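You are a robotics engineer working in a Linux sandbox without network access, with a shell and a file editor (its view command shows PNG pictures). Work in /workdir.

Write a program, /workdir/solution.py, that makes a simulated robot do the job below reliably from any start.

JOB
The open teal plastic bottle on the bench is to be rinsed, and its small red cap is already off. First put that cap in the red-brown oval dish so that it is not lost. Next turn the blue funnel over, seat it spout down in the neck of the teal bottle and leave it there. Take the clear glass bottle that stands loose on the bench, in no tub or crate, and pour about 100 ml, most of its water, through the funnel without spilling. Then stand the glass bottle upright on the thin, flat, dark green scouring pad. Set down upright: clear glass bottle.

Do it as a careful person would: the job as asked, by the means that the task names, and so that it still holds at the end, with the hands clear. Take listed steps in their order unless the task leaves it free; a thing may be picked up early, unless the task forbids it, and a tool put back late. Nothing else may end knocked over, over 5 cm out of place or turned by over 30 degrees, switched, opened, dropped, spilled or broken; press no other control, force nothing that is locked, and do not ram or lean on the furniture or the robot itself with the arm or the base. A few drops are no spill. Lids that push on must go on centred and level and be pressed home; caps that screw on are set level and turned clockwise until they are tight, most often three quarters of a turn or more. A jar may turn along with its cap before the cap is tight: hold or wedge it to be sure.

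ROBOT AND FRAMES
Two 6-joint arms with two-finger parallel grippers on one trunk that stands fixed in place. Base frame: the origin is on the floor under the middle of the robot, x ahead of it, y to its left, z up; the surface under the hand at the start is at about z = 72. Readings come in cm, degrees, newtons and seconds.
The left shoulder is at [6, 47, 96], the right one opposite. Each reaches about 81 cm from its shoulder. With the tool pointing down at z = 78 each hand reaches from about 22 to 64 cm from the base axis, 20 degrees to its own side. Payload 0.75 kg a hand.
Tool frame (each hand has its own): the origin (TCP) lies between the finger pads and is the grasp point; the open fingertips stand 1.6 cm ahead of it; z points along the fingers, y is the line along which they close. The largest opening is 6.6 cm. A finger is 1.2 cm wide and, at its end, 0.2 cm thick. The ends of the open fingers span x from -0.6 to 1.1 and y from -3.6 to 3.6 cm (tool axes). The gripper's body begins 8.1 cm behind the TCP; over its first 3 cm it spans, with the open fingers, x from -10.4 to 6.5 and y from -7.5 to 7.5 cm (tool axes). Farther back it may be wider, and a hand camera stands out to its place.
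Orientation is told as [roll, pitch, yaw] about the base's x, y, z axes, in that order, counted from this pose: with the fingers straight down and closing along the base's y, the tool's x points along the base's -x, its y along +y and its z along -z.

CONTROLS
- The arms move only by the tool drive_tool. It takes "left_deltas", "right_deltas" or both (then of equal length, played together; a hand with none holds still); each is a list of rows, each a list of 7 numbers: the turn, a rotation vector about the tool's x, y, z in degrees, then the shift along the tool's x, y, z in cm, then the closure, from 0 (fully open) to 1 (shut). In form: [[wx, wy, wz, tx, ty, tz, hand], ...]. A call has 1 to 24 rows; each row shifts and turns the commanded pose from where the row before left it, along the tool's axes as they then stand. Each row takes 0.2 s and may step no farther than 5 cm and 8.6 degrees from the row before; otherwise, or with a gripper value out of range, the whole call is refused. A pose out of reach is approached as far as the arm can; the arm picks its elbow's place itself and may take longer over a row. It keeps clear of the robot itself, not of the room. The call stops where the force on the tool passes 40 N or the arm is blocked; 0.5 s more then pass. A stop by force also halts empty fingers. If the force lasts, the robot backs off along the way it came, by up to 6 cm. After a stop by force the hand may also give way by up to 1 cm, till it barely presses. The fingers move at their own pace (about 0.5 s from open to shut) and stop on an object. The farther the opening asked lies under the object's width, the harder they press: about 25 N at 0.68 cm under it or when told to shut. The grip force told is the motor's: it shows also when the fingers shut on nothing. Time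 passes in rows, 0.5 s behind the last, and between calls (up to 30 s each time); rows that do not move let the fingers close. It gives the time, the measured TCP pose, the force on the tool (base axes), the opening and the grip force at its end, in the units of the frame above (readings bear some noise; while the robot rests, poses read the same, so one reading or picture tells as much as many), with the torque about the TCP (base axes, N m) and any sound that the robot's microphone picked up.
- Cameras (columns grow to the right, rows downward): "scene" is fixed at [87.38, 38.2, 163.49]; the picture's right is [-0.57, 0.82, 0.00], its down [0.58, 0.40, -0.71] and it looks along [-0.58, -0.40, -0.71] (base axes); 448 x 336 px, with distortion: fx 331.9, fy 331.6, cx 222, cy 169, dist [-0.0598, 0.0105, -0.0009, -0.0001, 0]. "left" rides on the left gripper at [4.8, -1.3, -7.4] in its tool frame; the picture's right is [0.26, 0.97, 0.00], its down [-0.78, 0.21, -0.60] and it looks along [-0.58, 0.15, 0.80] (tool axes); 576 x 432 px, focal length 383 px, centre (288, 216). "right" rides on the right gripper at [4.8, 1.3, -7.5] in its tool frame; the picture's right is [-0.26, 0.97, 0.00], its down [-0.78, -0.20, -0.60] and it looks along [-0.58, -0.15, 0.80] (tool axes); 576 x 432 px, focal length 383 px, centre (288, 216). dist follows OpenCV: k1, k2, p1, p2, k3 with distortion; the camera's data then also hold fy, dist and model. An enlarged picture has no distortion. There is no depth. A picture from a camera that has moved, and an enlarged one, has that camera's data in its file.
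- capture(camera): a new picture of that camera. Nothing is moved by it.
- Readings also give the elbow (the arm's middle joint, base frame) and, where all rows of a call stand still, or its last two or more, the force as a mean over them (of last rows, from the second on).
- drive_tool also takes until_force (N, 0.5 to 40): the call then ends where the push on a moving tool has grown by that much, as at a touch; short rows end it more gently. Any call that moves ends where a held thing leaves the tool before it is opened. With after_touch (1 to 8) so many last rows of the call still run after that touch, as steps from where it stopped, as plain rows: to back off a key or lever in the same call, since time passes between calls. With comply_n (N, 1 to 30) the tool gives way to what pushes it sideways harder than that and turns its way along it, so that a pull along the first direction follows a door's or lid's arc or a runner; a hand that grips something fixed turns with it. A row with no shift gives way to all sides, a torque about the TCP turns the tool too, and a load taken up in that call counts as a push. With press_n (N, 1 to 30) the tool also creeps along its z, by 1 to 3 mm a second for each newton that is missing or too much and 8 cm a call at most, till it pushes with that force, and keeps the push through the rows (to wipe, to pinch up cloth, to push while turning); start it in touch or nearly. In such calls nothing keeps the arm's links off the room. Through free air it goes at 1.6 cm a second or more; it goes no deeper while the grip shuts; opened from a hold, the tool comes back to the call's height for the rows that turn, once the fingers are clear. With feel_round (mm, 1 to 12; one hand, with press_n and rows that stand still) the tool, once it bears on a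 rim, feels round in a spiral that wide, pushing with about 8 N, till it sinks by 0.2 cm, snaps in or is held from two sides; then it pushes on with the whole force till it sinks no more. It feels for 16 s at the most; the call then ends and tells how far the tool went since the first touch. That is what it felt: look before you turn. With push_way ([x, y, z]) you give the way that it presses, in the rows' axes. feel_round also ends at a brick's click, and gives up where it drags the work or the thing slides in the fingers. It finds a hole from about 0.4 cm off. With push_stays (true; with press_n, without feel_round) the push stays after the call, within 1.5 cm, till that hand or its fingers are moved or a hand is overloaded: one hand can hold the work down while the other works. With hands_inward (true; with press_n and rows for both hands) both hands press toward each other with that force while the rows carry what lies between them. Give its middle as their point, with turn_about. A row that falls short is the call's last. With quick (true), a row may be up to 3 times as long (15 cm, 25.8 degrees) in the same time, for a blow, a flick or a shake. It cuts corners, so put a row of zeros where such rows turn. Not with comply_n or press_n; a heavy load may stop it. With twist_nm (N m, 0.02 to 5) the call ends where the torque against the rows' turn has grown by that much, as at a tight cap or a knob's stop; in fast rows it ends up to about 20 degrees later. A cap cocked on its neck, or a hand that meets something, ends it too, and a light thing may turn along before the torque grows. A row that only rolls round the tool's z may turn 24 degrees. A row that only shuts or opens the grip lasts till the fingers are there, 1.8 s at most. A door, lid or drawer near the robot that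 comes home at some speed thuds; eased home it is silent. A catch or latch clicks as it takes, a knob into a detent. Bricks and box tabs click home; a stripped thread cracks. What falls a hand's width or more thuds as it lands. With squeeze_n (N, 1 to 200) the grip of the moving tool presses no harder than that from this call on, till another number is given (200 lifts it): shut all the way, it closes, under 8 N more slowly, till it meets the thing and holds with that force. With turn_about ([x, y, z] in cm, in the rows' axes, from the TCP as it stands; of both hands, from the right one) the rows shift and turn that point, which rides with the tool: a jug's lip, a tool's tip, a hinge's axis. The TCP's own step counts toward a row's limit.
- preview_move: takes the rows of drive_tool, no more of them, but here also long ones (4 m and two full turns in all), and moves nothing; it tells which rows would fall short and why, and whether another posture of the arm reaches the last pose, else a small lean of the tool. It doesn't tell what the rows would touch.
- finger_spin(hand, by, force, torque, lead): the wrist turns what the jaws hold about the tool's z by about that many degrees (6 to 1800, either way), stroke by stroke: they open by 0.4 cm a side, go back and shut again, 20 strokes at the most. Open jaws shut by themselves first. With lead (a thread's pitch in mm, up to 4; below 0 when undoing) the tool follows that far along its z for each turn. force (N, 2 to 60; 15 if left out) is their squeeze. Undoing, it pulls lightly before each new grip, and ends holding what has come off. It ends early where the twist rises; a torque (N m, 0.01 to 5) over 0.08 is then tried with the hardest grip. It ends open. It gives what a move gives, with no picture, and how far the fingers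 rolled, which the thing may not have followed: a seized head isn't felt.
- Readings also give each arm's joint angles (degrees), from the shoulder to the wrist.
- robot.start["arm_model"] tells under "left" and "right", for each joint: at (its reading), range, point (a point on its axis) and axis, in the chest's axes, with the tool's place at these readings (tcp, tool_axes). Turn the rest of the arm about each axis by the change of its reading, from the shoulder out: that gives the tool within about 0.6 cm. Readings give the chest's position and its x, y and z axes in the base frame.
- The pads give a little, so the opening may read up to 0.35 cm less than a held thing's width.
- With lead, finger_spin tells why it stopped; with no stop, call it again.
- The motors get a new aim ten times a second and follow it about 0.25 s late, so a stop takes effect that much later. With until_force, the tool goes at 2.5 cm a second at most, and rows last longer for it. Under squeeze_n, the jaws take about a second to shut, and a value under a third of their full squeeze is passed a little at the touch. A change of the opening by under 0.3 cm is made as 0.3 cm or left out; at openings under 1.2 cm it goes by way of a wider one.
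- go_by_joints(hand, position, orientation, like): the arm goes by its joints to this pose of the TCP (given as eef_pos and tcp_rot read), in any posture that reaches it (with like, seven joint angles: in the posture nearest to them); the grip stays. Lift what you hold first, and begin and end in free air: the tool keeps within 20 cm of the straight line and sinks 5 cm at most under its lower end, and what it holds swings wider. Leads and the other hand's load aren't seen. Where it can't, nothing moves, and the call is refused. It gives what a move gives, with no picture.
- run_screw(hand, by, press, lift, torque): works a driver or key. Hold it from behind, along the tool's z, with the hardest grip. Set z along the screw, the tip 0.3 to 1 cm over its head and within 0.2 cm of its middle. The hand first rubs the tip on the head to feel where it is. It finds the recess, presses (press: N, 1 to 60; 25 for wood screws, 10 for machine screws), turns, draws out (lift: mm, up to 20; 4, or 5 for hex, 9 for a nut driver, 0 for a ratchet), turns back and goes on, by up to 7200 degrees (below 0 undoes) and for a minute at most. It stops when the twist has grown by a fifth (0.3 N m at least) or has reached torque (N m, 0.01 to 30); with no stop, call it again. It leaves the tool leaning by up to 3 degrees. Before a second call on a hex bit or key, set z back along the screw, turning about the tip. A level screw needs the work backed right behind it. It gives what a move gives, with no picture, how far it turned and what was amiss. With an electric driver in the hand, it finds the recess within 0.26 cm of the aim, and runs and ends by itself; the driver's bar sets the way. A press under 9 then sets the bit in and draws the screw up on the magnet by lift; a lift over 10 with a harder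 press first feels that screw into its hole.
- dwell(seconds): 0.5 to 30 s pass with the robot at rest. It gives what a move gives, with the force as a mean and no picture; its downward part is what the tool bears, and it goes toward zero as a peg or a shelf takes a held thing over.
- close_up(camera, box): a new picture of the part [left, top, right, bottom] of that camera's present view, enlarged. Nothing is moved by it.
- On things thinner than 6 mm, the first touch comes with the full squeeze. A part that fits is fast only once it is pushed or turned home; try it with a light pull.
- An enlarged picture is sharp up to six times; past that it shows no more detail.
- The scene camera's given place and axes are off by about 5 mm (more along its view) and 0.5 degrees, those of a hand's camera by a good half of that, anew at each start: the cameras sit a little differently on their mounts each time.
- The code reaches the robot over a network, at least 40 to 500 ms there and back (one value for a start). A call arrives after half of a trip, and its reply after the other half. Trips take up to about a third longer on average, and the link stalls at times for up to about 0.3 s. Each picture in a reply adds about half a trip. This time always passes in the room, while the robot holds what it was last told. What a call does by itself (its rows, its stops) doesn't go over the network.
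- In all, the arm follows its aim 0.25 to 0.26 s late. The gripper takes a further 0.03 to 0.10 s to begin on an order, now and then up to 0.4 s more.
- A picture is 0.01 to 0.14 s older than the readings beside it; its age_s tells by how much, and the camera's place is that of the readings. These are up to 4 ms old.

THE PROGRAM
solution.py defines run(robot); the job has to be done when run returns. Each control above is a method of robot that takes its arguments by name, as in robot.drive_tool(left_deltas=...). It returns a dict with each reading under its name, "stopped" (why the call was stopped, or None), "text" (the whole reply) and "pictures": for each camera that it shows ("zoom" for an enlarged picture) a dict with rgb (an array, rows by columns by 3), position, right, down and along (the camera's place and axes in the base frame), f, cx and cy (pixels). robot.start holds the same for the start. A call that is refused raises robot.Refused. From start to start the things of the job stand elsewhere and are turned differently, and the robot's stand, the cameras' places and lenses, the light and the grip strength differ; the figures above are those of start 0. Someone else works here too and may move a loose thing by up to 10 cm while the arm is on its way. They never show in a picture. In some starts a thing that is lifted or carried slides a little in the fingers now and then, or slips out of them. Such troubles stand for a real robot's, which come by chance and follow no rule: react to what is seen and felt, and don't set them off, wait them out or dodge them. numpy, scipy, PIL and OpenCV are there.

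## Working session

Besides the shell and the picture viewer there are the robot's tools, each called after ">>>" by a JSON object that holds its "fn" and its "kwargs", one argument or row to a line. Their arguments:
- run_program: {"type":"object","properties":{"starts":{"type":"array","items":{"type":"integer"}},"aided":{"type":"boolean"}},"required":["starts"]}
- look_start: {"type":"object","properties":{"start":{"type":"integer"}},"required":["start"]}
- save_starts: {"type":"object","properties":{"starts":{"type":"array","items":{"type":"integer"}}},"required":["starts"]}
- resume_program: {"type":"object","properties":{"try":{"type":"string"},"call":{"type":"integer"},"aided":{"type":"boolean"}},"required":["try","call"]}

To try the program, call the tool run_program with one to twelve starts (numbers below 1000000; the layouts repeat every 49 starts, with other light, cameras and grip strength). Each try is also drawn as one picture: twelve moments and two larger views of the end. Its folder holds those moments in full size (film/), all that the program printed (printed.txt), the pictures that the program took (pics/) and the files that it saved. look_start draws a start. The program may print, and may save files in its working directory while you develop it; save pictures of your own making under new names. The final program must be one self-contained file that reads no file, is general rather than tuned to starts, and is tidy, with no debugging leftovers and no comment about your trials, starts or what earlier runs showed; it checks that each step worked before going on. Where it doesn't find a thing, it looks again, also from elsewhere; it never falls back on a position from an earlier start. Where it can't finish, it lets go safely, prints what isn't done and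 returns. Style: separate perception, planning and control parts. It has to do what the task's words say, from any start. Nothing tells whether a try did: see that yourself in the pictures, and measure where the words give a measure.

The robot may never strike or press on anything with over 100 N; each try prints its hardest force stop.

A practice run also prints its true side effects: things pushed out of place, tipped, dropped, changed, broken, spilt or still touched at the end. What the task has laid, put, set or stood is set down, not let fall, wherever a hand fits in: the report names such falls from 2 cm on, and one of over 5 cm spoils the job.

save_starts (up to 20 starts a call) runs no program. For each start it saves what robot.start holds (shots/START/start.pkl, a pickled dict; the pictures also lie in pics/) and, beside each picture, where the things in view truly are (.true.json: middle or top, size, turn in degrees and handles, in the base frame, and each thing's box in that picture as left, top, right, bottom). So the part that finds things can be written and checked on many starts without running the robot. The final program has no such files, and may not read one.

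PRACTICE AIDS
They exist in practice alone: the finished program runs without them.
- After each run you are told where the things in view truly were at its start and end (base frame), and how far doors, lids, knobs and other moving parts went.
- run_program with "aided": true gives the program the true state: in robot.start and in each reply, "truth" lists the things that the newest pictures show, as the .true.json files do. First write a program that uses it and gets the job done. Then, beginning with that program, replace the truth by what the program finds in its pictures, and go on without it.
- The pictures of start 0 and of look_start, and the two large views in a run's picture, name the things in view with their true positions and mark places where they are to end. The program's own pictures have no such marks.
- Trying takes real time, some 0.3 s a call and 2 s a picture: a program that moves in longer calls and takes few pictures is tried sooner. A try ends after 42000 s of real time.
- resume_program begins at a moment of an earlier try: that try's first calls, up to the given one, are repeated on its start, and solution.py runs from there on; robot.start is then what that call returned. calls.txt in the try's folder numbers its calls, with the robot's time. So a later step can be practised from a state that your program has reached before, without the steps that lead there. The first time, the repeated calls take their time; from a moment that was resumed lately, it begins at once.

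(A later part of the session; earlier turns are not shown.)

```bash
cd /workdir && sed -n 1,420p src/job.py
```

```text
class Job(Station):
    """The four steps, and the handling that they share. A step may be begun anew at any point."""

    TO_POUR = 100.0

    def __init__(self, robot):
        super().__init__(robot)
        self.taken = {}  # how each thing was last seen before it was taken up
        self.put_by = {}  # which arm has left a thing at its goal
        self.insertions = 0  # how often the spout has been lowered towards the neck
        self.gauge, self.water_left, self.water_wanted = Gauge(), None, None

    def close_in(self, arm, thing, grip, stations, leeway):
        """Approach in steps, each aimed by a new picture; returns the last sighting, or None if one is off by `leeway`."""
        T = self.room.poses[thing]
        for k, (station, spread) in enumerate(zip(stations, (5.0, 1.6, 1.2, 1.0, 1.0))):
            arm.glide(T @ shifted(grip, station), within=0.25 if k else 0.5)
            seen = track(self.hand_view(arm), thing, T, spread, tilt=2.0 if k else 4.0)
            if seen is None or distance(seen.T, T)[0] > leeway:
                return None
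            T = seen.T
        arm.glide(T @ shifted(grip, stations[-1]))
        arm.glide(T @ grip, speed=0.8, stride=1.6)
        return seen

    def pick(self, arm, errand):
        """Take up a thing, with a grip that suits its errand, and lift it."""
        thing = errand.thing
        for attempt in range(5):
            self.inspect(arm, thing)
            chosen = self.go(arm, lambda: self.planner[arm].plan_pick(errand))
            if chosen is None:
                raise Missed(f"there is no way to take the {thing.name} to the {errand.target.name}")
            outside = arm.pose
            seen = self.close_in(arm, thing, *chosen, 7.0 if attempt else 4.0)
            if seen:
                arm.set_opening(0, squeeze_n=errand.squeeze)
                arm.wait(0.4)
                if errand.widths[0] < arm.gap < errand.widths[1]:
                    arm.load, arm.hold, arm.width = thing, centred(inverse(arm.pose) @ seen.T), arm.gap
                    self.taken[thing] = seen
                    self.standing.remove(thing)
                    arm.shift(7 * UP, speed=0.6)
                    return
                arm.set_opening(Arm.OPENING)
            arm.glide(outside, within=1.0)
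            self.find_anew(thing)
            if attempt:
                errand = errand._replace(grips=[(cost + 4 * (distance(grip, chosen[0])[1] < 25), grip, stations)
                                                for cost, grip, stations in errand.grips])
        raise Failed(f"the {thing.name} could not be picked up")

    def check_hold(self, arm, errand):
        """Look at the load, and if it has slid too far for its errand, stand it down to be taken anew."""
        self.look_at_load(arm)
        if arm.grip_height > errand.highest:
            self.put_back(arm)
            raise Missed(f"the {errand.thing.name} has slid in the fingers")

    def can_carry(self, arm, errand):
        """Whether there is a way for the load to its goal, if need be with less room round the things."""
        usual = self.room.slack
        for slack in np.linspace(usual, Room.MOST_SLACK, 3):
            self.room.slack = slack
            if self.planner[arm].plan_carry(errand):
                return True
        self.room.slack = usual
        return False

    def fetch(self, errand):
        """Get a thing into a hand that can bring it to its goal; returns that arm."""
        takers = [getattr(self, side) for side in errand.sides]
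        for _ in range(4):
            for arm in self.other:
                self.rest(arm)
            holder = next((arm for arm in self.other if arm.load), None)
            if holder:
                self.check_hold(holder, errand)
            if holder in takers and self.can_carry(holder, errand):
                return holder
            plans = {arm: None if holder else self.planner[arm].plan_pick(errand) for arm in takers}
            costs = {arm: plans[arm].cost + 3 * rank for rank, arm in enumerate(takers) if plans[arm]}
            if costs:
                self.pick(min(costs, key=costs.get), errand)
            else:
                self.hand_over(errand, holder, takers)
        raise Failed(f"the {errand.thing.name} cannot be brought to the {errand.target.name}")

    def hand_over(self, errand, holder, takers):
        """Stand a thing that no hand can bring to its goal from where it is on a free spot from where one can."""
        for play, place, giver in product((3.0, 0.0), self.room.free_spots(errand.thing), [holder] if holder else self.other):
            move = errand._replace(grips=errand.grips + errand.far_grips, ways=setting_ways(0), skip=[],
                                   goal=apply(inverse(self.room.poses[errand.target]), place))
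            plan = self.planner[giver].plan_carry(move) if holder else self.planner[giver].plan_pick(move)
            landings = place + ring(0, play, count=4 if play else 1)
            if plan and any(all(self.planner[taker].finding(errand.thing, landing).plan_pick(errand) for landing in landings)
                            for taker in takers):
                if not holder:
                    self.pick(giver, move)
                return self.set_down(giver, place)
        if not holder:
            self.hunt(errand.thing)
        self.room.slack = min(self.room.slack + 0.7, Room.MOST_SLACK)
        raise Missed(f"there is no way to bring the {errand.thing.name} to the {errand.target.name}")

    def carry(self, arm, errand):
        """Carry the load to the start of the best of its ways; returns that way's label."""
        self.rest(self.other[arm])
        label = self.go(arm, lambda: self.planner[arm].plan_carry(errand), speed=2.0)
        if label is None:
            raise Missed(f"the way to the {errand.target.name} is blocked")
        self.check_hold(arm, errand)
        return label

    def line_up(self, arm, errand, support):
        """Carry the load to its goal, and have the other hand measure how it lies there; returns the way's label and the offset.

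        The target is to be seen with this `support` if it can."""
        tried = []
        for attempt in range(6):
            place = apply(self.room.poses[errand.target], errand.goal)
            label = self.carry(arm, errand)
            self.observe(arm, errand, tried)
            offset = self.relate(arm, errand, support=support if attempt < 3 else 0.0)
            if offset is None:
                self.find_anew(errand.target, self.other[arm])
            elif np.linalg.norm(apply(self.room.poses[errand.target], errand.goal) - place) < 6:
                return label, offset
        raise Failed(f"the {arm.load.name} cannot be lined up with the {errand.target.name}")

    def let_go(self, arm, *widths):
        """Open the fingers through these widths."""
        self.room.put(arm.load, arm.pose @ arm.hold, 1.0)
        self.put_by[arm.load], arm.load = arm, None
        arm.set_opening(*widths)

    def back_away(self, arm):
        arm.shift(-9 * unit(arm.pose[:3, 2] * [1, 1, 0]), speed=1.0)

    def loose_again(self, thing, doubt=8.0):
        """Reckon with a thing on the bench, somewhere below where it last was."""
        self.room.riders.pop(BOTTLE if thing is FUNNEL else None, None)
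        self.room.put(thing, pose(np.eye(3), [*self.room.place(thing)[:2], BENCH]), doubt)
        self.standing.append(thing)
        del self.put_by[thing]

    def set_down(self, arm, place):
        """Stand the load at a place on the bench or, if there is no way there, on a free spot."""
        thing, planner = arm.load, self.planner[arm]
        self.rest(self.other[arm])
        _, T = self.look_at_load(arm)
        if lean(T) > 10 or np.linalg.norm((T[:3, 3] - place) * [1, 1, 0.15]) > 3:
            for place in (place, *self.room.free_spots(thing)):
                if self.go(arm, lambda: planner.choose(planner.placings(place, setting_ways(0))), speed=2.0) is not None:
                    break
            else:
                raise Failed(f"there is no safe place for the {thing.name}")
            _, T = self.look_at_load(arm)
        arm.sink(pose(turn_onto(T[:3, 2], UP) @ T[:3, :3], place - 4 * UP) @ inverse(arm.hold), rise=False)
        self.let_go(arm, *np.linspace(arm.gap + 0.4, Arm.OPENING, 4))
        self.loose_again(thing, 2.0)
        arm.shift(-9 * arm.pose[:3, 2], speed=1.0)

    def put_back(self, arm):
        """Stand the load, if there is one, where it was taken from."""
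        if arm.load:
            self.set_down(arm, np.r_[self.taken[arm.load].T[:2, 3], BENCH])

    def cap_into_dish(self):
        """Set the cap down on the floor of the dish, and see that it is there."""
        if CAP not in self.put_by:
            if CAP in self.standing:
                self.inspect(self.left, DISH)
            arm = self.fetch(CAP_TO_DISH)
            rest = self.carry(arm, CAP_TO_DISH)
            dish = track(self.hand_view(arm, past_load=True), DISH, self.room.poses[DISH], 3.0)
            if dish is None or distance(dish.T, self.room.poses[DISH])[0] > 4:
                self.inspect(arm, DISH)
                raise Missed("the dish is not where it was")
            arm.glide(shifted(rest, dish.T[:3, 3] + 3 * UP) @ inverse(arm.hold), within=0.4)
            arm.glide(shifted(rest, dish.T[:3, 3]) @ inverse(arm.hold), speed=0.8, within=0.4)
            self.let_go(arm, 4.2, 5.0)
            arm.shift(10 * UP)
            arm.set_opening(Arm.OPENING)
        arm, tried = self.put_by[CAP], []
        for _ in range(4):
            view = self.hand_view(arm)
            dish = track(view, DISH, self.room.poses[DISH], 3.0)
            if dish and cap_in_dish(view, dish.T):
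                return
            self.aim(arm, [self.room.place(DISH)], 24, 100, [DISH], tried)
        self.loose_again(CAP)
        raise Missed("the cap cannot be seen in the dish")

    def centre_spout(self, arm, untouched):
        """Bring the funnel upright and its tip over the neck; returns the offset that is left.

        `untouched` is a sighting of the teal bottle from before, against which any tilt of it shows."""
        straighten = np.eye(3)
        for _ in range(6):
            tip, neck = apply(arm.pose @ arm.hold, TIP), apply(self.room.poses[BOTTLE], NECK)
            arm.glide(pose(straighten, neck + 3.5 * UP - straighten @ tip) @ arm.pose, speed=0.8, within=0.15)
            offset = self.relate(arm, FUNNEL_TO_NECK)
            if offset is None:
                break
            funnel, bottle = offset.pairs[0]
            if all(s.view.hand and s.support > 0.7 for s in (untouched, bottle)) and lean(inverse(untouched.T) @ bottle.T) > 2.7:
                arm.shift(5 * UP, speed=0.8)
                self.put_back(arm)
                raise Missed("the teal bottle has been touched")
            straighten = turn_onto(-funnel.T[:3, 2], bottle.T[:3, 2])
            if np.hypot(*offset.vector[:2]) < 0.5 and lean(straighten) < 5:
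                return offset
        raise Missed("the funnel's spout is not over the neck")

    def insert_spout(self, arm, untouched):
        """Lower the spout into the neck. One view alone tells depth too poorly for that, so others are added as needed."""
        observer, offset = self.other[arm], self.centre_spout(arm, untouched)
        tried = [observer.pose]

        def with_new_view():
            return self.relate(arm, FUNNEL_TO_NECK, [seen.view for seen, _ in offset.pairs]) or offset

        while len(tried) < 4 and (parallax(offset) < 30 or len(tried) <= self.insertions):
            if not self.observe(arm, FUNNEL_TO_NECK, tried, 18):
                break
            offset = with_new_view()
        if len(tried) > 1 and self.visit(observer, [(0, tried[:1], True)]):
            offset = with_new_view()
        above, (funnel, bottle) = arm.pose, offset.pairs[0]
        self.insertions += 1
        arm.glide(shifted(above, offset.vector + 2.8 * UP), speed=0.5, within=0.15)
        sunk = arm.sink(shifted(above, offset.vector + 0.2 * UP)) < 0.8
        went = (arm.pose - above)[:3, 3]
        if not (sunk and self.seen_again(FUNNEL, funnel, 0.85, went) and self.seen_again(BOTTLE, bottle, 1.5)):
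            arm.glide(shifted(above, 2 * UP), speed=0.6, within=1.0)
            if self.insertions % 2 == 0:
                self.put_back(arm)
            raise Missed("the funnel's spout has not gone into the neck")

    def seat_funnel(self):
        """Turn the funnel over and let it slide into the neck between the opening fingers, and see that it sits there."""
        if FUNNEL not in self.put_by:
            arm = self.fetch(FUNNEL_TO_NECK)
            _, offset = self.line_up(arm, FUNNEL_TO_NECK, 0.8)
            self.insert_spout(arm, offset.pairs[0][1])
            self.let_go(arm, *np.arange(arm.gap + 0.4, 4.8, 0.35))
            arm.shift(-1.5 * UP, speed=0.5)
            arm.set_opening(*np.linspace(5.0, Arm.OPENING, 5))
            self.back_away(arm)
        self.room.seat(FUNNEL, BOTTLE, SEAT)
        self.rest(self.put_by[FUNNEL])
        observer, tried = self.other[self.put_by[FUNNEL]], []
        for _ in range(3):
            found = self.measure(observer, (FUNNEL, self.room.poses[FUNNEL], TIP), (BOTTLE, self.room.poses[BOTTLE], NECK))
            if found and np.hypot(*found.vector[:2]) < 1.5 and found.vector[2] > 2.0:
                return
            self.aim(observer, [self.room.place(FUNNEL), self.room.place(FUNNEL) - 16 * UP], 35, 60, [BOTTLE, FUNNEL], tried)
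        self.loose_again(FUNNEL)
        raise Missed("the funnel cannot be seen in the neck")

    def tip(self, yaw, tilt, roll=0.0, within=1.0):
        """Tip the glass bottle over the funnel to a true tilt."""
        arm, back = self.right, turn([1, 0, 0], self.gauge.misread)
        as_read = shifted(tipped(yaw, tilt), self.room.place(FUNNEL)) @ pose(back, GLASS_GRIP - back @ GLASS_GRIP)
        arm.glide(rolled(as_read, roll) @ inverse(arm.hold), within=within, stride=8)

    def tip_back(self, yaw):
        for tilt in (76, 60, 30, 0):
            if tilt < lean(self.right.pose @ self.right.hold):
                self.tip(yaw, tilt)

    def watch_glass(self, yaw):
        """Look at the tipped glass bottle. If it has slid too far for pouring, stand it down to be taken anew."""
        look = self.look_at_load(self.right)
        if self.right.grip_height > GLASS_TO_FUNNEL.highest:
            self.tip_back(yaw)
            self.put_back(self.right)
            raise Missed("the glass bottle has slid in the fingers")
        return look

    def measure_filling(self, yaw):
        """Tip the glass bottle as far as it goes without pouring, reading its water on the way."""
        looks = []
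        for tilt in (38, 46, 54, 62, 68, 74, 78):
            self.tip(yaw, tilt)
            self.right.wait(1.0)
            looks.append(self.watch_glass(yaw))
        self.water_left = self.gauge.calibrate(self.taken[GLASS], looks, 95, 200)
        if self.water_left is None:
            self.tip_back(yaw)
            raise Missed("the water in the glass bottle cannot be made out")
        self.water_wanted = max(self.water_left - self.TO_POUR, 8.0)

    def read_water(self, yaw, before):
        """The millilitres left, by two views that agree or else by three; None if the water line cannot be seen."""
        readings = []
        for tilt, roll in ((79, -25), (82, -25), (81, -14)):
            self.tip(yaw, tilt, roll)
            self.right.wait(2.0)
            left = self.gauge.read(*self.watch_glass(yaw), max(0.4 * before - 18, 4), before + 12)
            readings += [left] if left else []
            if len(readings) > 1 and np.ptp(readings) < 7:
                break
        return min(np.median(readings), before) if readings else None

    def pour_round(self, yaw, peak):
        """Tip the glass bottle to a peak and back, and see what is left; where that cannot be seen, it is estimated."""
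        before = self.water_left
        self.tip(yaw, 84, within=0.4)
        self.tip(yaw, peak)
        self.water_left -= max(0.6 * (before - self.water_wanted), 8)
        self.right.wait(np.clip((before - self.water_wanted) / 25, 0.6, 2.5))
        self.tip(yaw, 78)
        self.water_left = self.read_water(yaw, before) or self.water_left

    def pour(self):
        """Pour in rounds: a marble in the neck shuts the mouth when the bottle is tipped far, till it is tipped back."""
        self.find_anew(BOTTLE)
        yaw, offset = self.line_up(self.fetch(GLASS_TO_FUNNEL), GLASS_TO_FUNNEL, 0.45)
        _, funnel = offset.pairs[0]
        self.tip(yaw, 20)
        if self.water_left is None:
            self.measure_filling(yaw)
        else:
            for tilt in (50, 75):
                self.tip(yaw, tilt)
                self.watch_glass(yaw)
        peak = pouring_tilt(self.water_wanted + 42)
        while self.water_left > self.water_wanted + 5 and peak < 104 and self.seen_again(FUNNEL, funnel, 1.6):
            before = self.water_left
            self.pour_round(yaw, peak)
            stuck = before - self.water_left < 0.3 * (before - self.water_wanted)
            peak += np.clip((self.water_left - self.water_wanted) / 30, 0.3, 1.2) + 0.7 * stuck
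        self.tip_back(yaw)
        if self.water_left > self.water_wanted + 12:
            raise Missed("too little water has come out")
        print(f"About {self.TO_POUR + self.water_wanted - self.water_left:.0f} ml are poured.")

    def lower_onto_pad(self, arm, errand):
        """Bring the glass bottle upright over the pad, measure once more from close above it, and go down till it stands."""
        rest, offset = self.line_up(arm, errand, 0.7)
        rest, tried = pose(righting(offset), FOOT) @ rest, [self.other[arm].pose]

        def at(height):
            return shifted(rest, apply(self.room.poses[PAD], PAD_TOP) + height * UP) @ inverse(arm.hold)

        rise = arm.kin.burden(arm.q, GLASS.mass) < EASY_LIFT - 0.5
        arm.glide(at(4.0), within=0.4, rise=rise)
        self.look_at_load(arm)
        while not self.relate(arm, errand, support=0.6 if len(tried) < 3 else 0.0):
            if len(tried) == 3:
                raise Missed("the pad cannot be made out under the glass bottle")
            self.observe(arm, errand, tried)
        arm.glide(at(2.0), speed=0.6, within=0.4, rise=rise)
        arm.sink(at(-4.0), rise=False)

    def stand_glass(self):
        """Stand the glass bottle on the pad, and see that it is well within its edges."""
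        if GLASS not in self.put_by:
            self.find_anew(BOTTLE)
            errand = GLASS_TO_PAD._replace(ways=standing_ways(self.room.poses[PAD][:3, 0]))
            arm = self.fetch(errand)
            self.lower_onto_pad(arm, errand)
            self.let_go(arm, 5.4, 5.8, 6.2, Arm.OPENING)
            self.back_away(arm)
        arm, tried = self.put_by[GLASS], []
        for observer in (self.other[arm], arm, self.other[arm], arm):
            if tried:
                self.rest(self.other[observer])
                self.aim(observer, [self.room.place(PAD), self.room.place(PAD) + 6 * UP], 30, 75, [GLASS, PAD], tried)
            tried.append(observer.pose)
            found = self.measure(observer, (GLASS, self.room.poses[GLASS], FOOT), (PAD, self.room.poses[PAD], PAD_TOP))
            if found and np.all(np.abs(found.vector @ found.pairs[0][1].T[:3, :2]) < (3.8, 2.2)):
                self.rest(self.other[arm])
                self.rest(arm)
                return
        self.loose_again(GLASS)
        raise Missed("the glass bottle cannot be seen standing on the pad")

    def recover(self, trouble):
        """Get the hand whose move went wrong into free air, with the glass bottle upright, and see where things stand now."""
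        arm = trouble.arm
        if isinstance(trouble, Dropped):
            thing = arm.load
            self.let_go(arm, Arm.OPENING)
            self.loose_again(thing)
        if arm.load is None:
            arm.set_opening(Arm.OPENING)
            arm.shift(10 * UP if arm.pose[2, 3] < BENCH + 18 else -8 * arm.pose[:3, 2], speed=1.0)
        else:
            right = turn_onto((arm.pose @ arm.hold)[:3, 2], UP) if arm.load is GLASS else np.eye(3)
            arm.glide(pose(right @ arm.pose[:3, :3], arm.pose[:3, 3] + 6 * UP), within=1.0)
        self.take_in(self.scene_view())

    def attempt(self, action, *arguments):
        """Do something, and begin it anew after a mishap; True once it has worked."""
        for _ in range(7):
            try:
                action(*arguments)
                return True
            except Stopped as trouble:
                print(f"The {trouble.arm.side} arm stopped: {trouble}.")
                with suppress(Stopped, self.robot.Refused):
                    self.recover(trouble)
            except (Missed, self.robot.Refused, ValueError, cv2.error) as trouble:
                print(f"Trying again: {trouble}.")
            except Failed as trouble:
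                print(f"Giving up: {trouble}.")
                break
        return False


def run(robot):
    job = Job(robot)
    steps = [(job.survey, "find the things"), (job.cap_into_dish, "put the cap in the dish"),
             (job.seat_funnel, "seat the funnel in the teal bottle"), (job.pour, "pour 100 ml through the funnel"),
             (job.stand_glass, "stand the glass bottle on the pad")]
    while steps and job.attempt(steps[0][0]):
        steps.pop(0)
```

```bash
cd /workdir && sed -n 415,430p src/job.py && cat src/look.py
```

```text
    job = Job(robot)
    steps = [(job.survey, "find the things"), (job.cap_into_dish, "put the cap in the dish"),
             (job.seat_funnel, "seat the funnel in the teal bottle"), (job.pour, "pour 100 ml through the funnel"),
             (job.stand_glass, "stand the glass bottle on the pad")]
    while steps and job.attempt(steps[0][0]):
        steps.pop(0)
    for arm in (job.left, job.right):
        job.attempt(job.put_back, arm)
    print("Not done: " + "; ".join(what for _, what in steps) + "." if steps else "The job is done.")
class Failed(Exception):
    """A step that cannot be done."""


class Missed(Exception):
    """A step that did not come off and may be tried again."""


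class Station:
    """The two arms with their cameras, and the room as these have shown it."""

    LOOKOUTS = {"left": [(40, 20), (46, 42), (48, 5), (30, 30), (57, 26), (32, 0)],
                "right": [(44, -20), (46, -42), (52, -6), (30, -32), (58, -28), (32, -8)]}

    def __init__(self, robot):
        self.robot, self.room = robot, Room()
        self.left, self.right = Arm(robot, "left"), Arm(robot, "right")
        self.other = {self.left: self.right, self.right: self.left}
        self.planner = {arm: Planner(arm, other, self.room) for arm, other in self.other.items()}
        self.scene = View(robot.start["pictures"]["scene"])
        self.standing = list(THINGS)

    def hand_view(self, arm, past_load=False):
        picture = self.robot.capture(camera=arm.side)["pictures"][arm.side]
        screens = [apply(arm.pose, body) for body in finger_bodies(arm.gap)]
        if past_load and arm.load:
            screens += [apply(arm.pose @ arm.hold, body) for body in arm.load.patch.bodies]
        return View(picture, arm, screens)

    def scene_view(self):
        return View(self.robot.capture(camera="scene")["pictures"]["scene"])

    def scene_close_up(self, point, half):
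        """An enlarged view of about `half` cm round a point."""
        u, v = self.scene.project(point)
        high = np.clip(half * self.scene.f / np.linalg.norm(point - self.scene.eye), 30, self.scene.height / 2)
        wide = high * self.scene.width / self.scene.height
        u, v = np.clip(u, wide, self.scene.width - wide), np.clip(v, high, self.scene.height - high)
        box = [int(a) for a in (u - wide, v - high, u + wide, v + high)]
        return View(self.robot.close_up(camera="scene", box=box)["pictures"]["zoom"])

    def take_in(self, view):
        """Update the room from a view; returns the sightings."""
        found = {}
        for thing in self.standing:
            seen = spot(view, thing, self.room.haunts(thing))
            if seen:
                found[thing] = seen
                self.room.note(thing, seen)
                for body in thing.patch.bodies:
                    view.screen(apply(seen.T, body), 1)
        return found

    @staticmethod
    def go(arm, planning, speed=3.0):
        """Travel as `planning` lays out from where the arm is; returns the plan's label, or None if there is no way."""
        for _ in range(4):
            plan = planning()
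            if plan is None:
                return None
            with suppress(FellShort):
                if np.abs(arm.q - plan.path).max() > 1.5:
                    arm.follow(plan.path, speed)
                if np.abs(arm.q - plan.path[-1]).max() < 25:
                    arm.ahead = list(plan.line[:0:-1 - len(plan.line) // 8])
                    return plan.label
        raise Stopped(arm, "the planned posture was not reached")

    def visit(self, arm, options):
        """Travel to the best of some poses for the empty or idle hand; False if there is no way."""
        return self.go(arm, lambda: self.planner[arm].choose(options, fine=False)) is not None

    def rest(self, arm):
        """Take an empty hand out of the way, to its own side."""
        if arm.load is None and all(distance(arm.pose, T)[0] > 3 for T in rest_poses(arm)):
            self.visit(arm, [(0, [T], T) for T in rest_poses(arm)])

    def aim(self, arm, points, best_range, best_dip, skip, tried, apart=10):
        """Bring a hand's camera to a view of some points, `apart` cm or more from the poses tried, and add it to these."""
        options = self.planner[arm].viewpoints(points, best_range, best_dip, skip)
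        reached = self.visit(arm, [o for o in options if all(distance(o[2], T)[0] > apart for T in tried)])
        tried.append(arm.pose)
        return reached

    def look_out(self, arm, number):
        """Take a high view of one part of the bench."""
        options = self.planner[arm].viewpoints([[*self.LOOKOUTS[arm.side][number], BENCH]], 52, 95)
        self.visit(arm, [o for o in options if o[2][2, 3] > TALL + 3])
        return self.hand_view(arm)

    def survey(self):
        """Find the things, and the parts of the bench to keep away from."""
        views = [self.look_out(arm, number) for number in (0, 1) for arm in self.other] + [self.scene_view()]
        for view in views:
            self.take_in(view)
        for thing in THINGS:
            if thing not in self.room.poses:
                views += self.hunt(thing)
        self.room.set_clutter(find_clutter(views, Room.CELLS, self.room.poses))

    def hunt(self, thing):
        """Search the whole bench for a thing with the free hands; returns the views taken."""
        self.room.doubts[thing] = 200.0
        views = []
        for number, arm in product((2, 3, 4, 5, 0, 1), self.other):
            if arm.load is None:
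                views.append(self.look_out(arm, number))
                if thing in self.take_in(views[-1]):
                    return views
        raise Failed(f"the {thing.name} cannot be found")

    def inspect(self, arm, thing):
        """Find a thing afresh from close by."""
        tried = []
        for attempt in range(5):
            if attempt == 3:
                self.hunt(thing)
            elif attempt:
                self.take_in(self.scene_view())
            self.rest(self.other[arm])
            T = self.room.poses[thing]
            points = apply(T, thing.patch.outline(np.eye(4), apply(inverse(T), arm.kin.shoulder), 12)[0])
            if self.aim(arm, points, 40 if attempt in (1, 2) else 32, 75, [thing], tried):
                seen = self.take_in(self.hand_view(arm, past_load=True)).get(thing)
                if seen:
                    self.room.doubts[thing] = max(self.room.doubts[thing], seen.doubt)
                    self.room.note(thing, seen)
                    return
        raise Failed(f"the {thing.name} cannot be made out")

    def look_at_load(self, arm):
        """See how the load lies in the fingers now; returns the view and the load's pose."""
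        view = self.hand_view(arm)
        slide = slide_seen(view, arm.load, arm.pose @ arm.hold, arm.gap)
        if slide is None:  # it has slid far, and as far as its neck if the fingers have closed further
            slide = (16.0 if arm.gap < arm.width - 0.8 else 11.0) - arm.grip_height
        arm.hold = arm.hold @ pose(np.eye(3), -slide * UP)
        return view, arm.pose @ arm.hold

    def measure(self, observer, first, second, earlier=()):
        """The offset from a point on one thing to a point on another, as offset_between gives it."""
        middle = (apply(first[1], 5 * UP) + apply(*second[1:])) / 2
        return offset_between([self.hand_view(observer), self.scene_close_up(middle, 20), *earlier], first, second, 4.5)

    def observe(self, arm, errand, tried, apart=10):
        """Bring the other hand to a view of the load and its goal."""
        held, place = apply(arm.pose @ arm.hold, 5 * UP), apply(self.room.poses[errand.target], errand.goal)
        points = np.linspace(held, place + 0.3 * (place - held), 5)
        return self.aim(self.other[arm], points, 14 + np.linalg.norm(points[-1] - points[0]), 65, [errand.target], tried, apart)

    def relate(self, arm, errand, earlier=(), support=0.0):
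        """Measure with the other hand from the load to its goal, and move the target to match; returns the offset or None.

        With a `support`, that hand itself has to see so much of the target."""
        held, there = arm.pose @ arm.hold, self.room.poses[errand.target]
        offset = self.measure(self.other[arm], (arm.load, held, errand.point), (errand.target, there, errand.goal), earlier)
        if not offset or support and not any(seen.view.hand and seen.support > support for _, seen in offset.pairs):
            return None
        self.room.shift(errand.target, apply(held, errand.point) + offset.vector - apply(there, errand.goal), 1.5)
        return offset

    def find_anew(self, thing, *observers):
        """Search for a thing round its believed place, in any turn, with the scene camera and these hands' present views."""
        self.room.shift(thing, 0.0, 6.0)
        for view in [self.hand_view(arm) for arm in observers] + [self.scene_view()]:
            self.take_in(view)

    def seen_again(self, thing, seen, within, moved=0.0):
        """Whether the camera of a sighting, which has stood still since, shows the thing at that place, or `moved` from it."""
        T = shifted(seen.T, moved)
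        again = track(self.hand_view(seen.view.hand) if seen.view.hand else self.scene_close_up(T[:3, 3], 28), thing, T, 1.0)
        return again is not None and distance(again.T, T)[0] < within * max(seen.range / 35, 1.0)
```

```bash
cd /workdir && cat src/see.py
```

```text
def ring(height, a, b=None, squareness=2.0, count=48):
    """Points on a level circle, ellipse or rounded rectangle with the half axes a and b."""
    t = np.linspace(0, 2 * np.pi, count, endpoint=False)
    c, s = np.cos(t), np.sin(t)
    x, y = np.sign(c) * np.abs(c) ** (2 / squareness), np.sign(s) * np.abs(s) ** (2 / squareness)
    return np.c_[a * x, (a if b is None else b) * y, np.full(count, float(height))]


def solid(*rings):
    """A convex body, given by its level sections."""
    return np.vstack([ring(*r) for r in rings])


def horizon(points, eye):
    """Corners of a convex body's outline as seen from `eye`, and the outward normals of the edges that follow them."""
    d = points - eye
    d /= np.linalg.norm(d, axis=1, keepdims=True)
    middle = unit(d.mean(0))
    u = unit(np.cross(middle, [0.3, 0.5, 0.81]))
    flat = np.c_[d @ u, d @ np.cross(middle, u)] / np.maximum(d @ middle, 0.02)[:, None]
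    order = cv2.convexHull((flat * 1000).astype(np.float32), returnPoints=False)[:, 0]
    normals = np.cross(d[order], np.roll(d[order], -1, 0))
    normals /= np.linalg.norm(normals, axis=1, keepdims=True) + 1e-15
    return points[order], normals * -np.sign(normals @ middle)[:, None]


class Patch:
    """A region of one colour: the union of some convex bodies."""

    def __init__(self, colour, *bodies):
        self.colour, self.bodies = colour, bodies

    def outline(self, T, eye, count):
        """About `count` points spread along the outline, and the outward directions there."""
        hulls = [horizon(apply(T, body), eye) for body in self.bodies]
        runs = [np.r_[0, np.cumsum(np.linalg.norm(np.cross(np.roll(p, -1, 0) - p, p - eye), axis=1))] for p, _ in hulls]
        step = sum(run[-1] for run in runs) / count
        points, normals = [], []
        for k, ((corners, outward), run) in enumerate(zip(hulls, runs)):
            at = np.interp(np.arange(0, run[-1], step), run, np.arange(len(run)))
            edge = np.minimum(at.astype(int), len(corners) - 1)
            p = corners[edge] + (at - edge)[:, None] * (np.roll(corners, -1, 0) - corners)[edge]
            beside = p + 0.08 * outward[edge] - eye
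            free = np.ones(len(p), bool)
            for _, other in hulls[:k] + hulls[k + 1:]:
                free &= (beside @ other.T).max(1) > 0
            points.append(p[free])
            normals.append(outward[edge][free])
        return np.vstack(points), np.vstack(normals)


class Band(Patch):
    """The near half of a strip round a cylinder: a label on clear glass. Unless it is `whole`, it has no lower edge."""

    def __init__(self, colour, radius, low, high, whole=True):
        super().__init__(colour)
        self.radius, self.low, self.high, self.whole = radius, low, high, whole

    def outline(self, T, eye, count):
        x, y, _ = apply(inverse(T), eye)
        facing, half = np.arctan2(y, x), np.arccos(min(self.radius / np.hypot(x, y), 0.99))
        around = facing + half * np.linspace(-0.75, 0.75, count // 4)
        upward = np.linspace(self.low + 0.3, self.high - 0.3, count // 4)
        borders = [(around, self.high, 1), (facing + half, upward, 0), (facing - half, upward, 0)]
        points, edges, ways = [], [], []
        for a, heights, up in borders + [(around, self.low, -1)] * self.whole:
            a, heights = np.broadcast_arrays(a, heights)
            out = np.c_[np.cos(a), np.sin(a), 0 * a]
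            points.append(self.radius * out + heights[:, None] * UP)
            edges.append(np.cross(UP, out) if up else 0 * out + UP)
            ways.append(0 * out + up * UP if up else out)
        points, edges, ways = apply(T, np.vstack(points)), np.vstack(edges) @ T[:3, :3].T, np.vstack(ways) @ T[:3, :3].T
        normals = np.cross(edges, points - eye)
        normals /= np.linalg.norm(normals, axis=1, keepdims=True)
        return points, normals * np.sign(np.sum(normals * ways, 1))[:, None]


class Thing:
    """What the program knows of a thing. Its frame lies in the middle of its foot, z up.

    `patch` is how it looks and `balls` the room that it takes. `yaws` are the turns in which to search for it,
    `enough` is the share of its outline that has to be seen, and `hiders` are the colours of what may stand in front of it."""

    def __init__(self, name, patch, balls, height, yaws=(0,), enough=0.55, mass=0.0, hiders=()):
        self.name, self.patch, self.balls, self.height = name, patch, np.array(balls, float), height
        self.yaws, self.enough, self.mass, self.hiders = yaws, enough, mass, hiders


def balls_round(height, a, b, radius, count):
    return [(*p, radius) for p in ring(height, a, b, count=count)]


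def balls_upright(*heights_and_radii):
    return [(0, 0, height, radius) for height, radius in heights_and_radii]


RED = Colour((-14, -8, 7, 11), (100, 135), (35, 55))
RED_BROWN = Colour((-2, 3, 14, 19), (80, 115), (20, 35))
BLUE = Colour((200, 210, 250, 262), (25, 55))
TEAL = Colour((156, 166, 196, 206), (30, 60), (8, 16), too_vivid=(185, 235))
ANY_TEAL = Colour((156, 166, 196, 206), (30, 60), (8, 16))
DARK_GREEN = Colour((100, 118, 163, 172), (30, 50))
YELLOW_GREEN = Colour((35, 41, 120, 135), (85, 125), (30, 50))
PALE_YELLOW_GREEN = Colour((29, 36, 125, 140), (35, 65), (25, 40))
CUSHION = Colour((230, 245, 345, 355), (20, 40), (5, 12))
GEAR_COLOURS = Colour((-20, -10, 20, 26), (140, 170)), Colour((140, 150, 240, 250), (130, 160))

CAP = Thing("red cap", Patch(RED, solid((0, 1.77), (2.6, 1.64), (2.8, 1.54))),
            balls=[(0, 0, 1.4, 2.0)], height=2.8, enough=0.72)
DISH = Thing("oval dish", Patch(RED_BROWN, solid((0, 6.8, 3.4, 2.8), (2.8, 8.4, 4.8, 2.8))),
             balls=balls_round(1.7, 7.4, 4.0, 1.3, 16), height=3.0, yaws=range(0, 180, 20))
FUNNEL = Thing("funnel", Patch(BLUE, solid((0, 5.75), (0.7, 5.75)), solid((0.7, 5.42), (7.56, 0.78)),
                               solid((7.56, 0.78), (12.5, 0.57))),
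               balls=balls_round(0.9, 4.8, 4.8, 1.1, 12) + balls_upright((2.6, 3.4), (6, 1.6), (9, 0.9), (11.8, 0.7)),
               height=12.5)
BOTTLE = Thing("teal bottle", Patch(TEAL, solid((0, 4.1, 3.2, 2.6), (0.8, 4.4, 3.5, 2.6), (16.4, 4.4, 3.5, 2.6),
                                                (17.9, 3.75, 3.1, 2.6), (22.3, 1.73)),
                                    solid((22.3, 1.73), (23.1, 1.51)), solid((23.1, 1.51), (24.5, 1.51))),
               balls=balls_upright(*product((3, 6, 9, 12, 15), [4.6]), (19.5, 3.0), (22.5, 2.0), (24.8, 1.9)),
               height=24.5, yaws=(0, 45, 90, 135))
GLASS = Thing("glass bottle", Band(YELLOW_GREEN, 2.95, 3.1, 6.66),
              balls=balls_upright(*product((2.5, 5, 7.5, 10, 13, 16), [3.2]), (19, 2.2), (21.5, 1.9)),
              height=22.8, enough=0.42, mass=0.5)
PAD = Thing("scouring pad", Patch(DARK_GREEN, solid((0, 6.25, 4.4, 30), (0.5, 6.25, 4.4, 30))),
            balls=[(0, 0, 0, 0.5)], height=0.5, yaws=range(0, 180, 20), enough=0.68, hiders=(ANY_TEAL, BLUE))
THINGS = (BOTTLE, GLASS, FUNNEL, DISH, CAP, PAD)


def finger_bodies(gap):
    """The two fingers as convex bodies in the tool's frame."""
    corners = np.array([(-0.3, 0, 1.7), (1.15, 0, 1.7), (-0.3, 0.35, 1.7), (1.15, 0.35, 1.7),
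                        (-1.3, 0, -4), (2.6, 0, -4), (-1.3, 2.4, -4), (2.6, 2.4, -4), (-1.6, 0, -7), (2.6, 0, -7)])
    return [(corners + [0, gap / 2 - 0.08, 0]) * [1, side, 1] for side in (1, -1)]


class Sighting:
    """A thing's pose as one view shows it; `support` is the share of its outline in view that lies on an edge."""

    def __init__(self, T, view, support, in_view):
        self.T, self.view, self.support, self.in_view = T, view, support, in_view
        self.range = np.linalg.norm(T[:3, 3] - view.eye)
        self.doubt = (1.3 if view.hand is None else 0.4 + 0.05 * self.range) / np.clip(support * in_view / 0.6, 0.5, 1.0)


def search(view, thing, places, turns, keep):
    """The likeliest poses among these places and turns, by the thing's colour inside and outside its outline."""
    likeness = view.likeness(thing.patch.colour)
    tiles = np.round((places - places.mean(0)) / 12.0)
    found = []
    for tile in np.unique(tiles, axis=0):
        here = places[np.all(tiles == tile, axis=1)]
        for R in turns:
            points, normals = thing.patch.outline(pose(R, here.mean(0)), view.eye, 64)
            points, middle = points - here.mean(0), points.mean(0) - here.mean(0)
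            tinted = view.sample(likeness, here[:, None] + (points[::4] + middle) / 2).mean(1)
            tinted += view.sample(likeness, here[:, None] + (points - 0.4 * normals)[::2]).mean(1)
            some = here[tinted > 0.1]
            if len(some):
                at = some[:, None] + points
                shown = view.sample(view.open, at)
                inner, outer = view.sample(likeness, at - 0.4 * normals), view.sample(likeness, at + 0.7 * normals)
                core = view.sample(likeness, (at + some[:, None] + middle) / 2)
                score = np.sum(shown * (0.8 * inner + 0.2 * core - 0.7 * outer), 1) / (shown.sum(1) + 0.15 * len(points))
                found.append((score.max(), pose(R, some[score.argmax()])))
    best = []
    for score, T in sorted(found, key=lambda a: -a[0]):
        if score > 0.12 and len(best) < keep and all(distance(T, other)[0] > 4 for other in best):
            best.append(T)
    return best


def edges_near(view, colour, points, normals, reach):
    """How far along the normals (pixels) the colour ends, and how clearly."""
    scale = np.linalg.norm(points - view.eye, axis=1) / view.f
    step = max(0.25, reach / 12)
    width = max(3, round(1.5 / step))
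    t = step * np.arange(-12 - width, 13 + width)
    line = points[:, None] + normals[:, None] * (scale[:, None] * t)[..., None]
    total = np.cumsum(view.sample(view.likeness(colour), line), 1)
    inner = (total[:, width:-width] - total[:, :-2 * width]) / width
    outer = (total[:, 2 * width:] - total[:, width:-width]) / width
    t = t[width:-width]
    shown = view.sample(view.open, line)
    shown = shown[:, :-2 * width] * shown[:, 2 * width:] > 0.98
    strength = (inner - outer) * shown
    best = np.argmax(strength * (1 - 0.4 * (t / reach) ** 2), 1)
    rows = np.arange(len(points))
    if reach > 3:
        return t[best] + step / 2, strength[rows, best]
    rgb = view.sample(view.smooth, line)
    contrast = np.linalg.norm(rgb[:, width + 2:2 - width] - rgb[:, width - 2:-2 - width], axis=-1)
    sharp = np.argmax(contrast * (np.abs(t - t[best][:, None]) < 2.1), 1)
    return t[sharp], strength[rows, best]


def fit(view, thing, start, slack=(3.0, 1.5, 4.0), reach=1.5):
    """Fit a thing's outline to a view. `slack` is how far it may be from `start`: across and along its axis (cm), and in tilt."""
    T, middle = start, [0, 0, thing.height / 2]
    (across, along, tilt), axes = slack, start[:3, :3]
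    prior = 1 / np.array([across, across, along, *np.radians([tilt, tilt, 30.0 if len(thing.yaws) > 1 else 0.01])])
    widest = reach * view.f / np.linalg.norm(apply(T, middle) - view.eye)
    for pixels in [r for r in (48, 24, 24, 12, 12, 6, 6) if r < max(1.5 * widest, 7)] + [3, 3]:
        centre = apply(T, middle)
        points, normals = thing.patch.outline(T, view.eye, 160)
        offset, strength = edges_near(view, thing.patch.colour, points, normals, pixels)
        gain = view.f / np.linalg.norm(points - view.eye, axis=1)
        J = (np.c_[normals @ axes, np.cross(points - centre, normals) @ axes] * gain[:, None])[strength > 0.3]
        e, shown = offset[strength > 0.3], view.shows(points)
        if len(e) < 8:
            return Sighting(T, view, 0.0, shown.mean())
        moved = np.r_[(centre - apply(start, middle)) @ axes, np.radians(rotvec(axes.T @ T[:3, :3]))]
        x = np.zeros(6)
        for spread in (pixels, pixels / 2, pixels / 3, pixels / 4, pixels / 4):
            w = 0.1 / (pixels / 4) ** 2 / (1 + ((e - J @ x) / spread) ** 2)
            x = np.linalg.solve(J.T @ (J * w[:, None]) + np.diag(prior ** 2), J.T @ (w * e) - prior ** 2 * moved)
        R = axes @ from_rotvec(np.degrees(moved[3:] + x[3:]))
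        T = pose(R, centre + axes @ x[:3] - R @ middle)
    tolerance = 1.2 + 0.04 * np.linalg.norm(J[:, :3], axis=1)
    return Sighting(T, view, np.sum(np.abs(e - J @ x) < tolerance) / max(shown.sum(), 1), shown.mean())


def spot(view, thing, places):
    """A sighting of a thing that stands on the bench at one of the places, or None."""
    slack = (3.0, 0.6, 1.0) if view.hand is None else (3.0, 2.0, 4.0)
    seen = [fit(view, thing, T, slack) for T in search(view, thing, places, [about_z(yaw) for yaw in thing.yaws], 3)]
    seen = [s for s in seen if s.support > thing.enough and s.in_view > 0.55 and abs(s.T[2, 3] - BENCH) < 1.5 + 0.07 * s.range]
    return max(seen, key=lambda s: s.support, default=None)


def track(view, thing, T, spread, tilt=4.0):
    """A sighting of a thing within about `spread` cm of where it is expected, or None."""
    view, steps = view.without(thing.hiders), np.linspace(-spread, spread, 17)
    across = np.stack(np.meshgrid(steps, steps), -1).reshape(-1, 2) @ view.frame[:3, :2].T
    along = spread * unit(T[:3, 3] - view.eye)
    starts = [start for depth in (0, -0.6, 0.6)
              for start in search(view, thing, T[:3, 3] + depth * along + across, [T[:3, :3]], 1)]
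    seen = [fit(view, thing, start, (spread, spread, tilt), reach) for start in starts + [T] for reach in (0.5, 1.2)]
    seen = [s for s in seen if s.support > 0.45 and s.in_view > 0.1 and distance(s.T, T)[0] < 2 * spread + 0.03 * s.range]
    return max(seen, key=lambda s: s.support - 0.02 * distance(s.T, T)[0] / spread, default=None)


def near_wall(view, T, radius, heights, angles):
    """A table of points on a cylinder about the z axis of T, in that frame; the angles count from the side facing the camera."""
    x, y, _ = apply(inverse(T), view.eye)
    z, angle = np.meshgrid(heights, np.arctan2(y, x) + angles, indexing="ij")
    return np.stack([radius * np.cos(angle), radius * np.sin(angle), z], -1)


def slide_seen(view, thing, T, gap):
    """How far a held thing has slid towards its foot since it was at T, or None if that cannot be seen.

    It shows in where the glass bottle's label or the funnel's spout ends. The cap has no room to slide."""
    slides = np.arange(4.5, -4.5, -0.025)
    if thing is GLASS:
        strip, lines = near_wall(view, T, GLASS.patch.radius, GLASS.patch.high - slides, np.linspace(-0.7, 0.7, 40)), 40
    elif thing is FUNNEL:
        strip, lines = near_wall(view, T, 0.57, FUNNEL.height - slides, 0.0) + np.linspace([0, -1.2, 0], [0, 1.2, 0], 25), 5
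        slides -= 2.2 * (gap - 1.62)  # the gap tells how deep the spout lies between the fingers, which shifts its picture
    else:
        return 0.0
    colour = np.sort(view.sample(view.likeness(thing.patch.colour), apply(T, strip)), 1)[:, -lines:].mean(1)
    total = np.cumsum(colour)
    edge = (total[12:-24] - total[:-36]) / 12 - (total[36:] - total[12:-24]) / 24
    return slides[12 + edge.argmax()] if edge.max() > 0.4 else None


def glass_offset(view, T):
    """By how much the held glass bottle lies off the pose T, in that frame, as the top of its label shows."""
    hem = Thing(GLASS.name, Band(PALE_YELLOW_GREEN, GLASS.patch.radius, 5.2, GLASS.patch.high, whole=False), GLASS.balls, 15.6)
    seen = max((fit(view, hem, T, (0.5, 0.5, 0.1), reach) for reach in (0.15, 0.3, 0.6)), key=lambda s: s.support)
    return (inverse(T) @ seen.T)[:3, 3]


Offset = namedtuple("Offset", "vector pairs")


def offset_between(views, first, second, spread):
    """From a point on one thing to a point on another, each given as (thing, expected pose, point), by the views that show both.

    The error in a camera's place cancels in this, and so does its tilt where the teal bottle shows the vertical.
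    Returns the offset with each such view's two sightings, or None."""
    weight, total, pairs, plumb = np.zeros((3, 3)), np.zeros(3), [], second[0] is BOTTLE
    for view in views:
        a = track(view, *first[:2], spread, tilt=6.0)
        b = track(view, *second[:2], spread, tilt=0.5 if plumb and view.hand is None else 6.0)
        if a and b and (b.support > 0.6 or not plumb):
            level = turn_onto(b.T[:3, 2], UP) if plumb else np.eye(3)
            start, end = apply(a.T, first[2]), apply(b.T, second[2])
            ray = level @ unit(end - view.eye)
            W = min(a.support, b.support) ** 2 * (np.eye(3) - (1 - (5 / b.range) ** 2) * np.outer(ray, ray))
            weight, total = weight + W, total + W @ level @ (end - start)
            pairs.append((a, b))
    return Offset(np.linalg.solve(weight, total), pairs) if pairs else None


def parallax(offset):
    """The widest angle between the views that went into an offset."""
    rays = np.array([unit(seen.T[:3, 3] - seen.view.eye) for seen, _ in offset.pairs])
    return np.degrees(np.arccos(min(np.abs(rays @ rays.T).min(), 1.0)))


def righting(offset):
    """The turn that sets the first thing of an offset upright, if two clear views agree on how it leans."""
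    axes = [seen.T[:3, 2] for seen, _ in offset.pairs if seen.support > 0.7]
    agreed = len(axes) == 2 and np.linalg.norm(axes[0] - axes[1]) < 0.11
    return turn_onto(unit(np.mean(axes, 0)), UP) if agreed else np.eye(3)


def cap_in_dish(view, dish):
    """A sighting of the cap on the floor of the dish, against which it stands out by its brightness alone, or None."""
    floor = apply(dish, np.vstack([ring(0.5, a, a / 2) for a in (2, 4, 6)]))
    dark = np.median(view.sample(view.hsv[2], floor[:, None])[view.shows(floor)]) if view.shows(floor).any() else 255.0
    bright = Colour((-14, -8, 12, 16), (80, 110), (1.2 * dark, 1.45 * dark))
    top = Thing(CAP.name, Patch(bright, solid((2.6, 1.64), (2.8, 1.56))), CAP.balls, CAP.height)
    places = apply(dish, bench_grid((-6, 6.1), (-3, 3.1), 0.4).reshape(-1, 3) + (0.4 - BENCH) * UP)
    seen = [fit(view, top, T, (1.0, 0.7, 4.0), 0.5) for T in search(view, top, places, [dish[:3, :3]], 2)]
    return max((s for s in seen if s.support > 0.45 and s.in_view > 0.5), key=lambda s: s.support, default=None)


def bench_grid(xs, ys, step):
    """A table of points on the bench."""
    return np.stack(np.meshgrid(np.arange(*xs, step), np.arange(*ys, step), BENCH, indexing="ij"), -1)[:, :, 0]


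def find_clutter(views, cells, poses):
    """The bench cells that every view of them shows covered by crates or tubs, which are large and strongly coloured.

    `poses` are those of the job's things. As rims overhang, all that lies well beyond these things counts as covered too,
    and so do cells that no view shows if they lie near covered ones."""
    seen, bare = np.zeros(cells.shape[:2], bool), np.zeros(cells.shape[:2], bool)
    for view in views:
        for thing, T in poses.items():
            view.screen(apply(T, np.vstack(thing.patch.bodies or [solid((0, 3), (thing.height, 2))])), 8 if view.hand else 3)
        gear = np.zeros_like(view.open)
        for colour in GEAR_COLOURS:
            vivid = cv2.morphologyEx(np.uint8(view.likeness(colour) * view.open > 0.5), cv2.MORPH_OPEN, np.ones((3, 3), np.uint8))
            for contour in cv2.findContours(vivid, cv2.RETR_EXTERNAL, cv2.CHAIN_APPROX_SIMPLE)[0]:
                if cv2.contourArea(cv2.convexHull(contour)) > (0.06 * view.f) ** 2:
                    cv2.fillConvexPoly(gear, cv2.convexHull(contour), 1.0)
        shown, covered = view.shows(cells), view.sample(gear, cells) > 0.5
        seen |= shown & covered
        bare |= shown & ~covered & (view.sample(cv2.blur(view.likeness(CUSHION), (9, 9)), cells) < 0.2)
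    for T in poses.values():
        bare |= np.linalg.norm(cells - T[:3, 3], axis=-1) < 10
    bare |= cells[..., 0] <= BENCH_EDGE
    taken = cv2.morphologyEx(np.uint8(seen & ~bare), cv2.MORPH_OPEN, np.ones((3, 3), np.uint8))
    _, blobs = cv2.connectedComponents(taken)
    taken = taken * (np.bincount(blobs.ravel()) > 25)[blobs]
    for _ in range(6):
        taken = cv2.dilate(taken, np.ones((3, 3), np.uint8)) & ~bare
    return taken | (cells[..., 0] > max(T[0, 3] for T in poses.values()) + 10)
```

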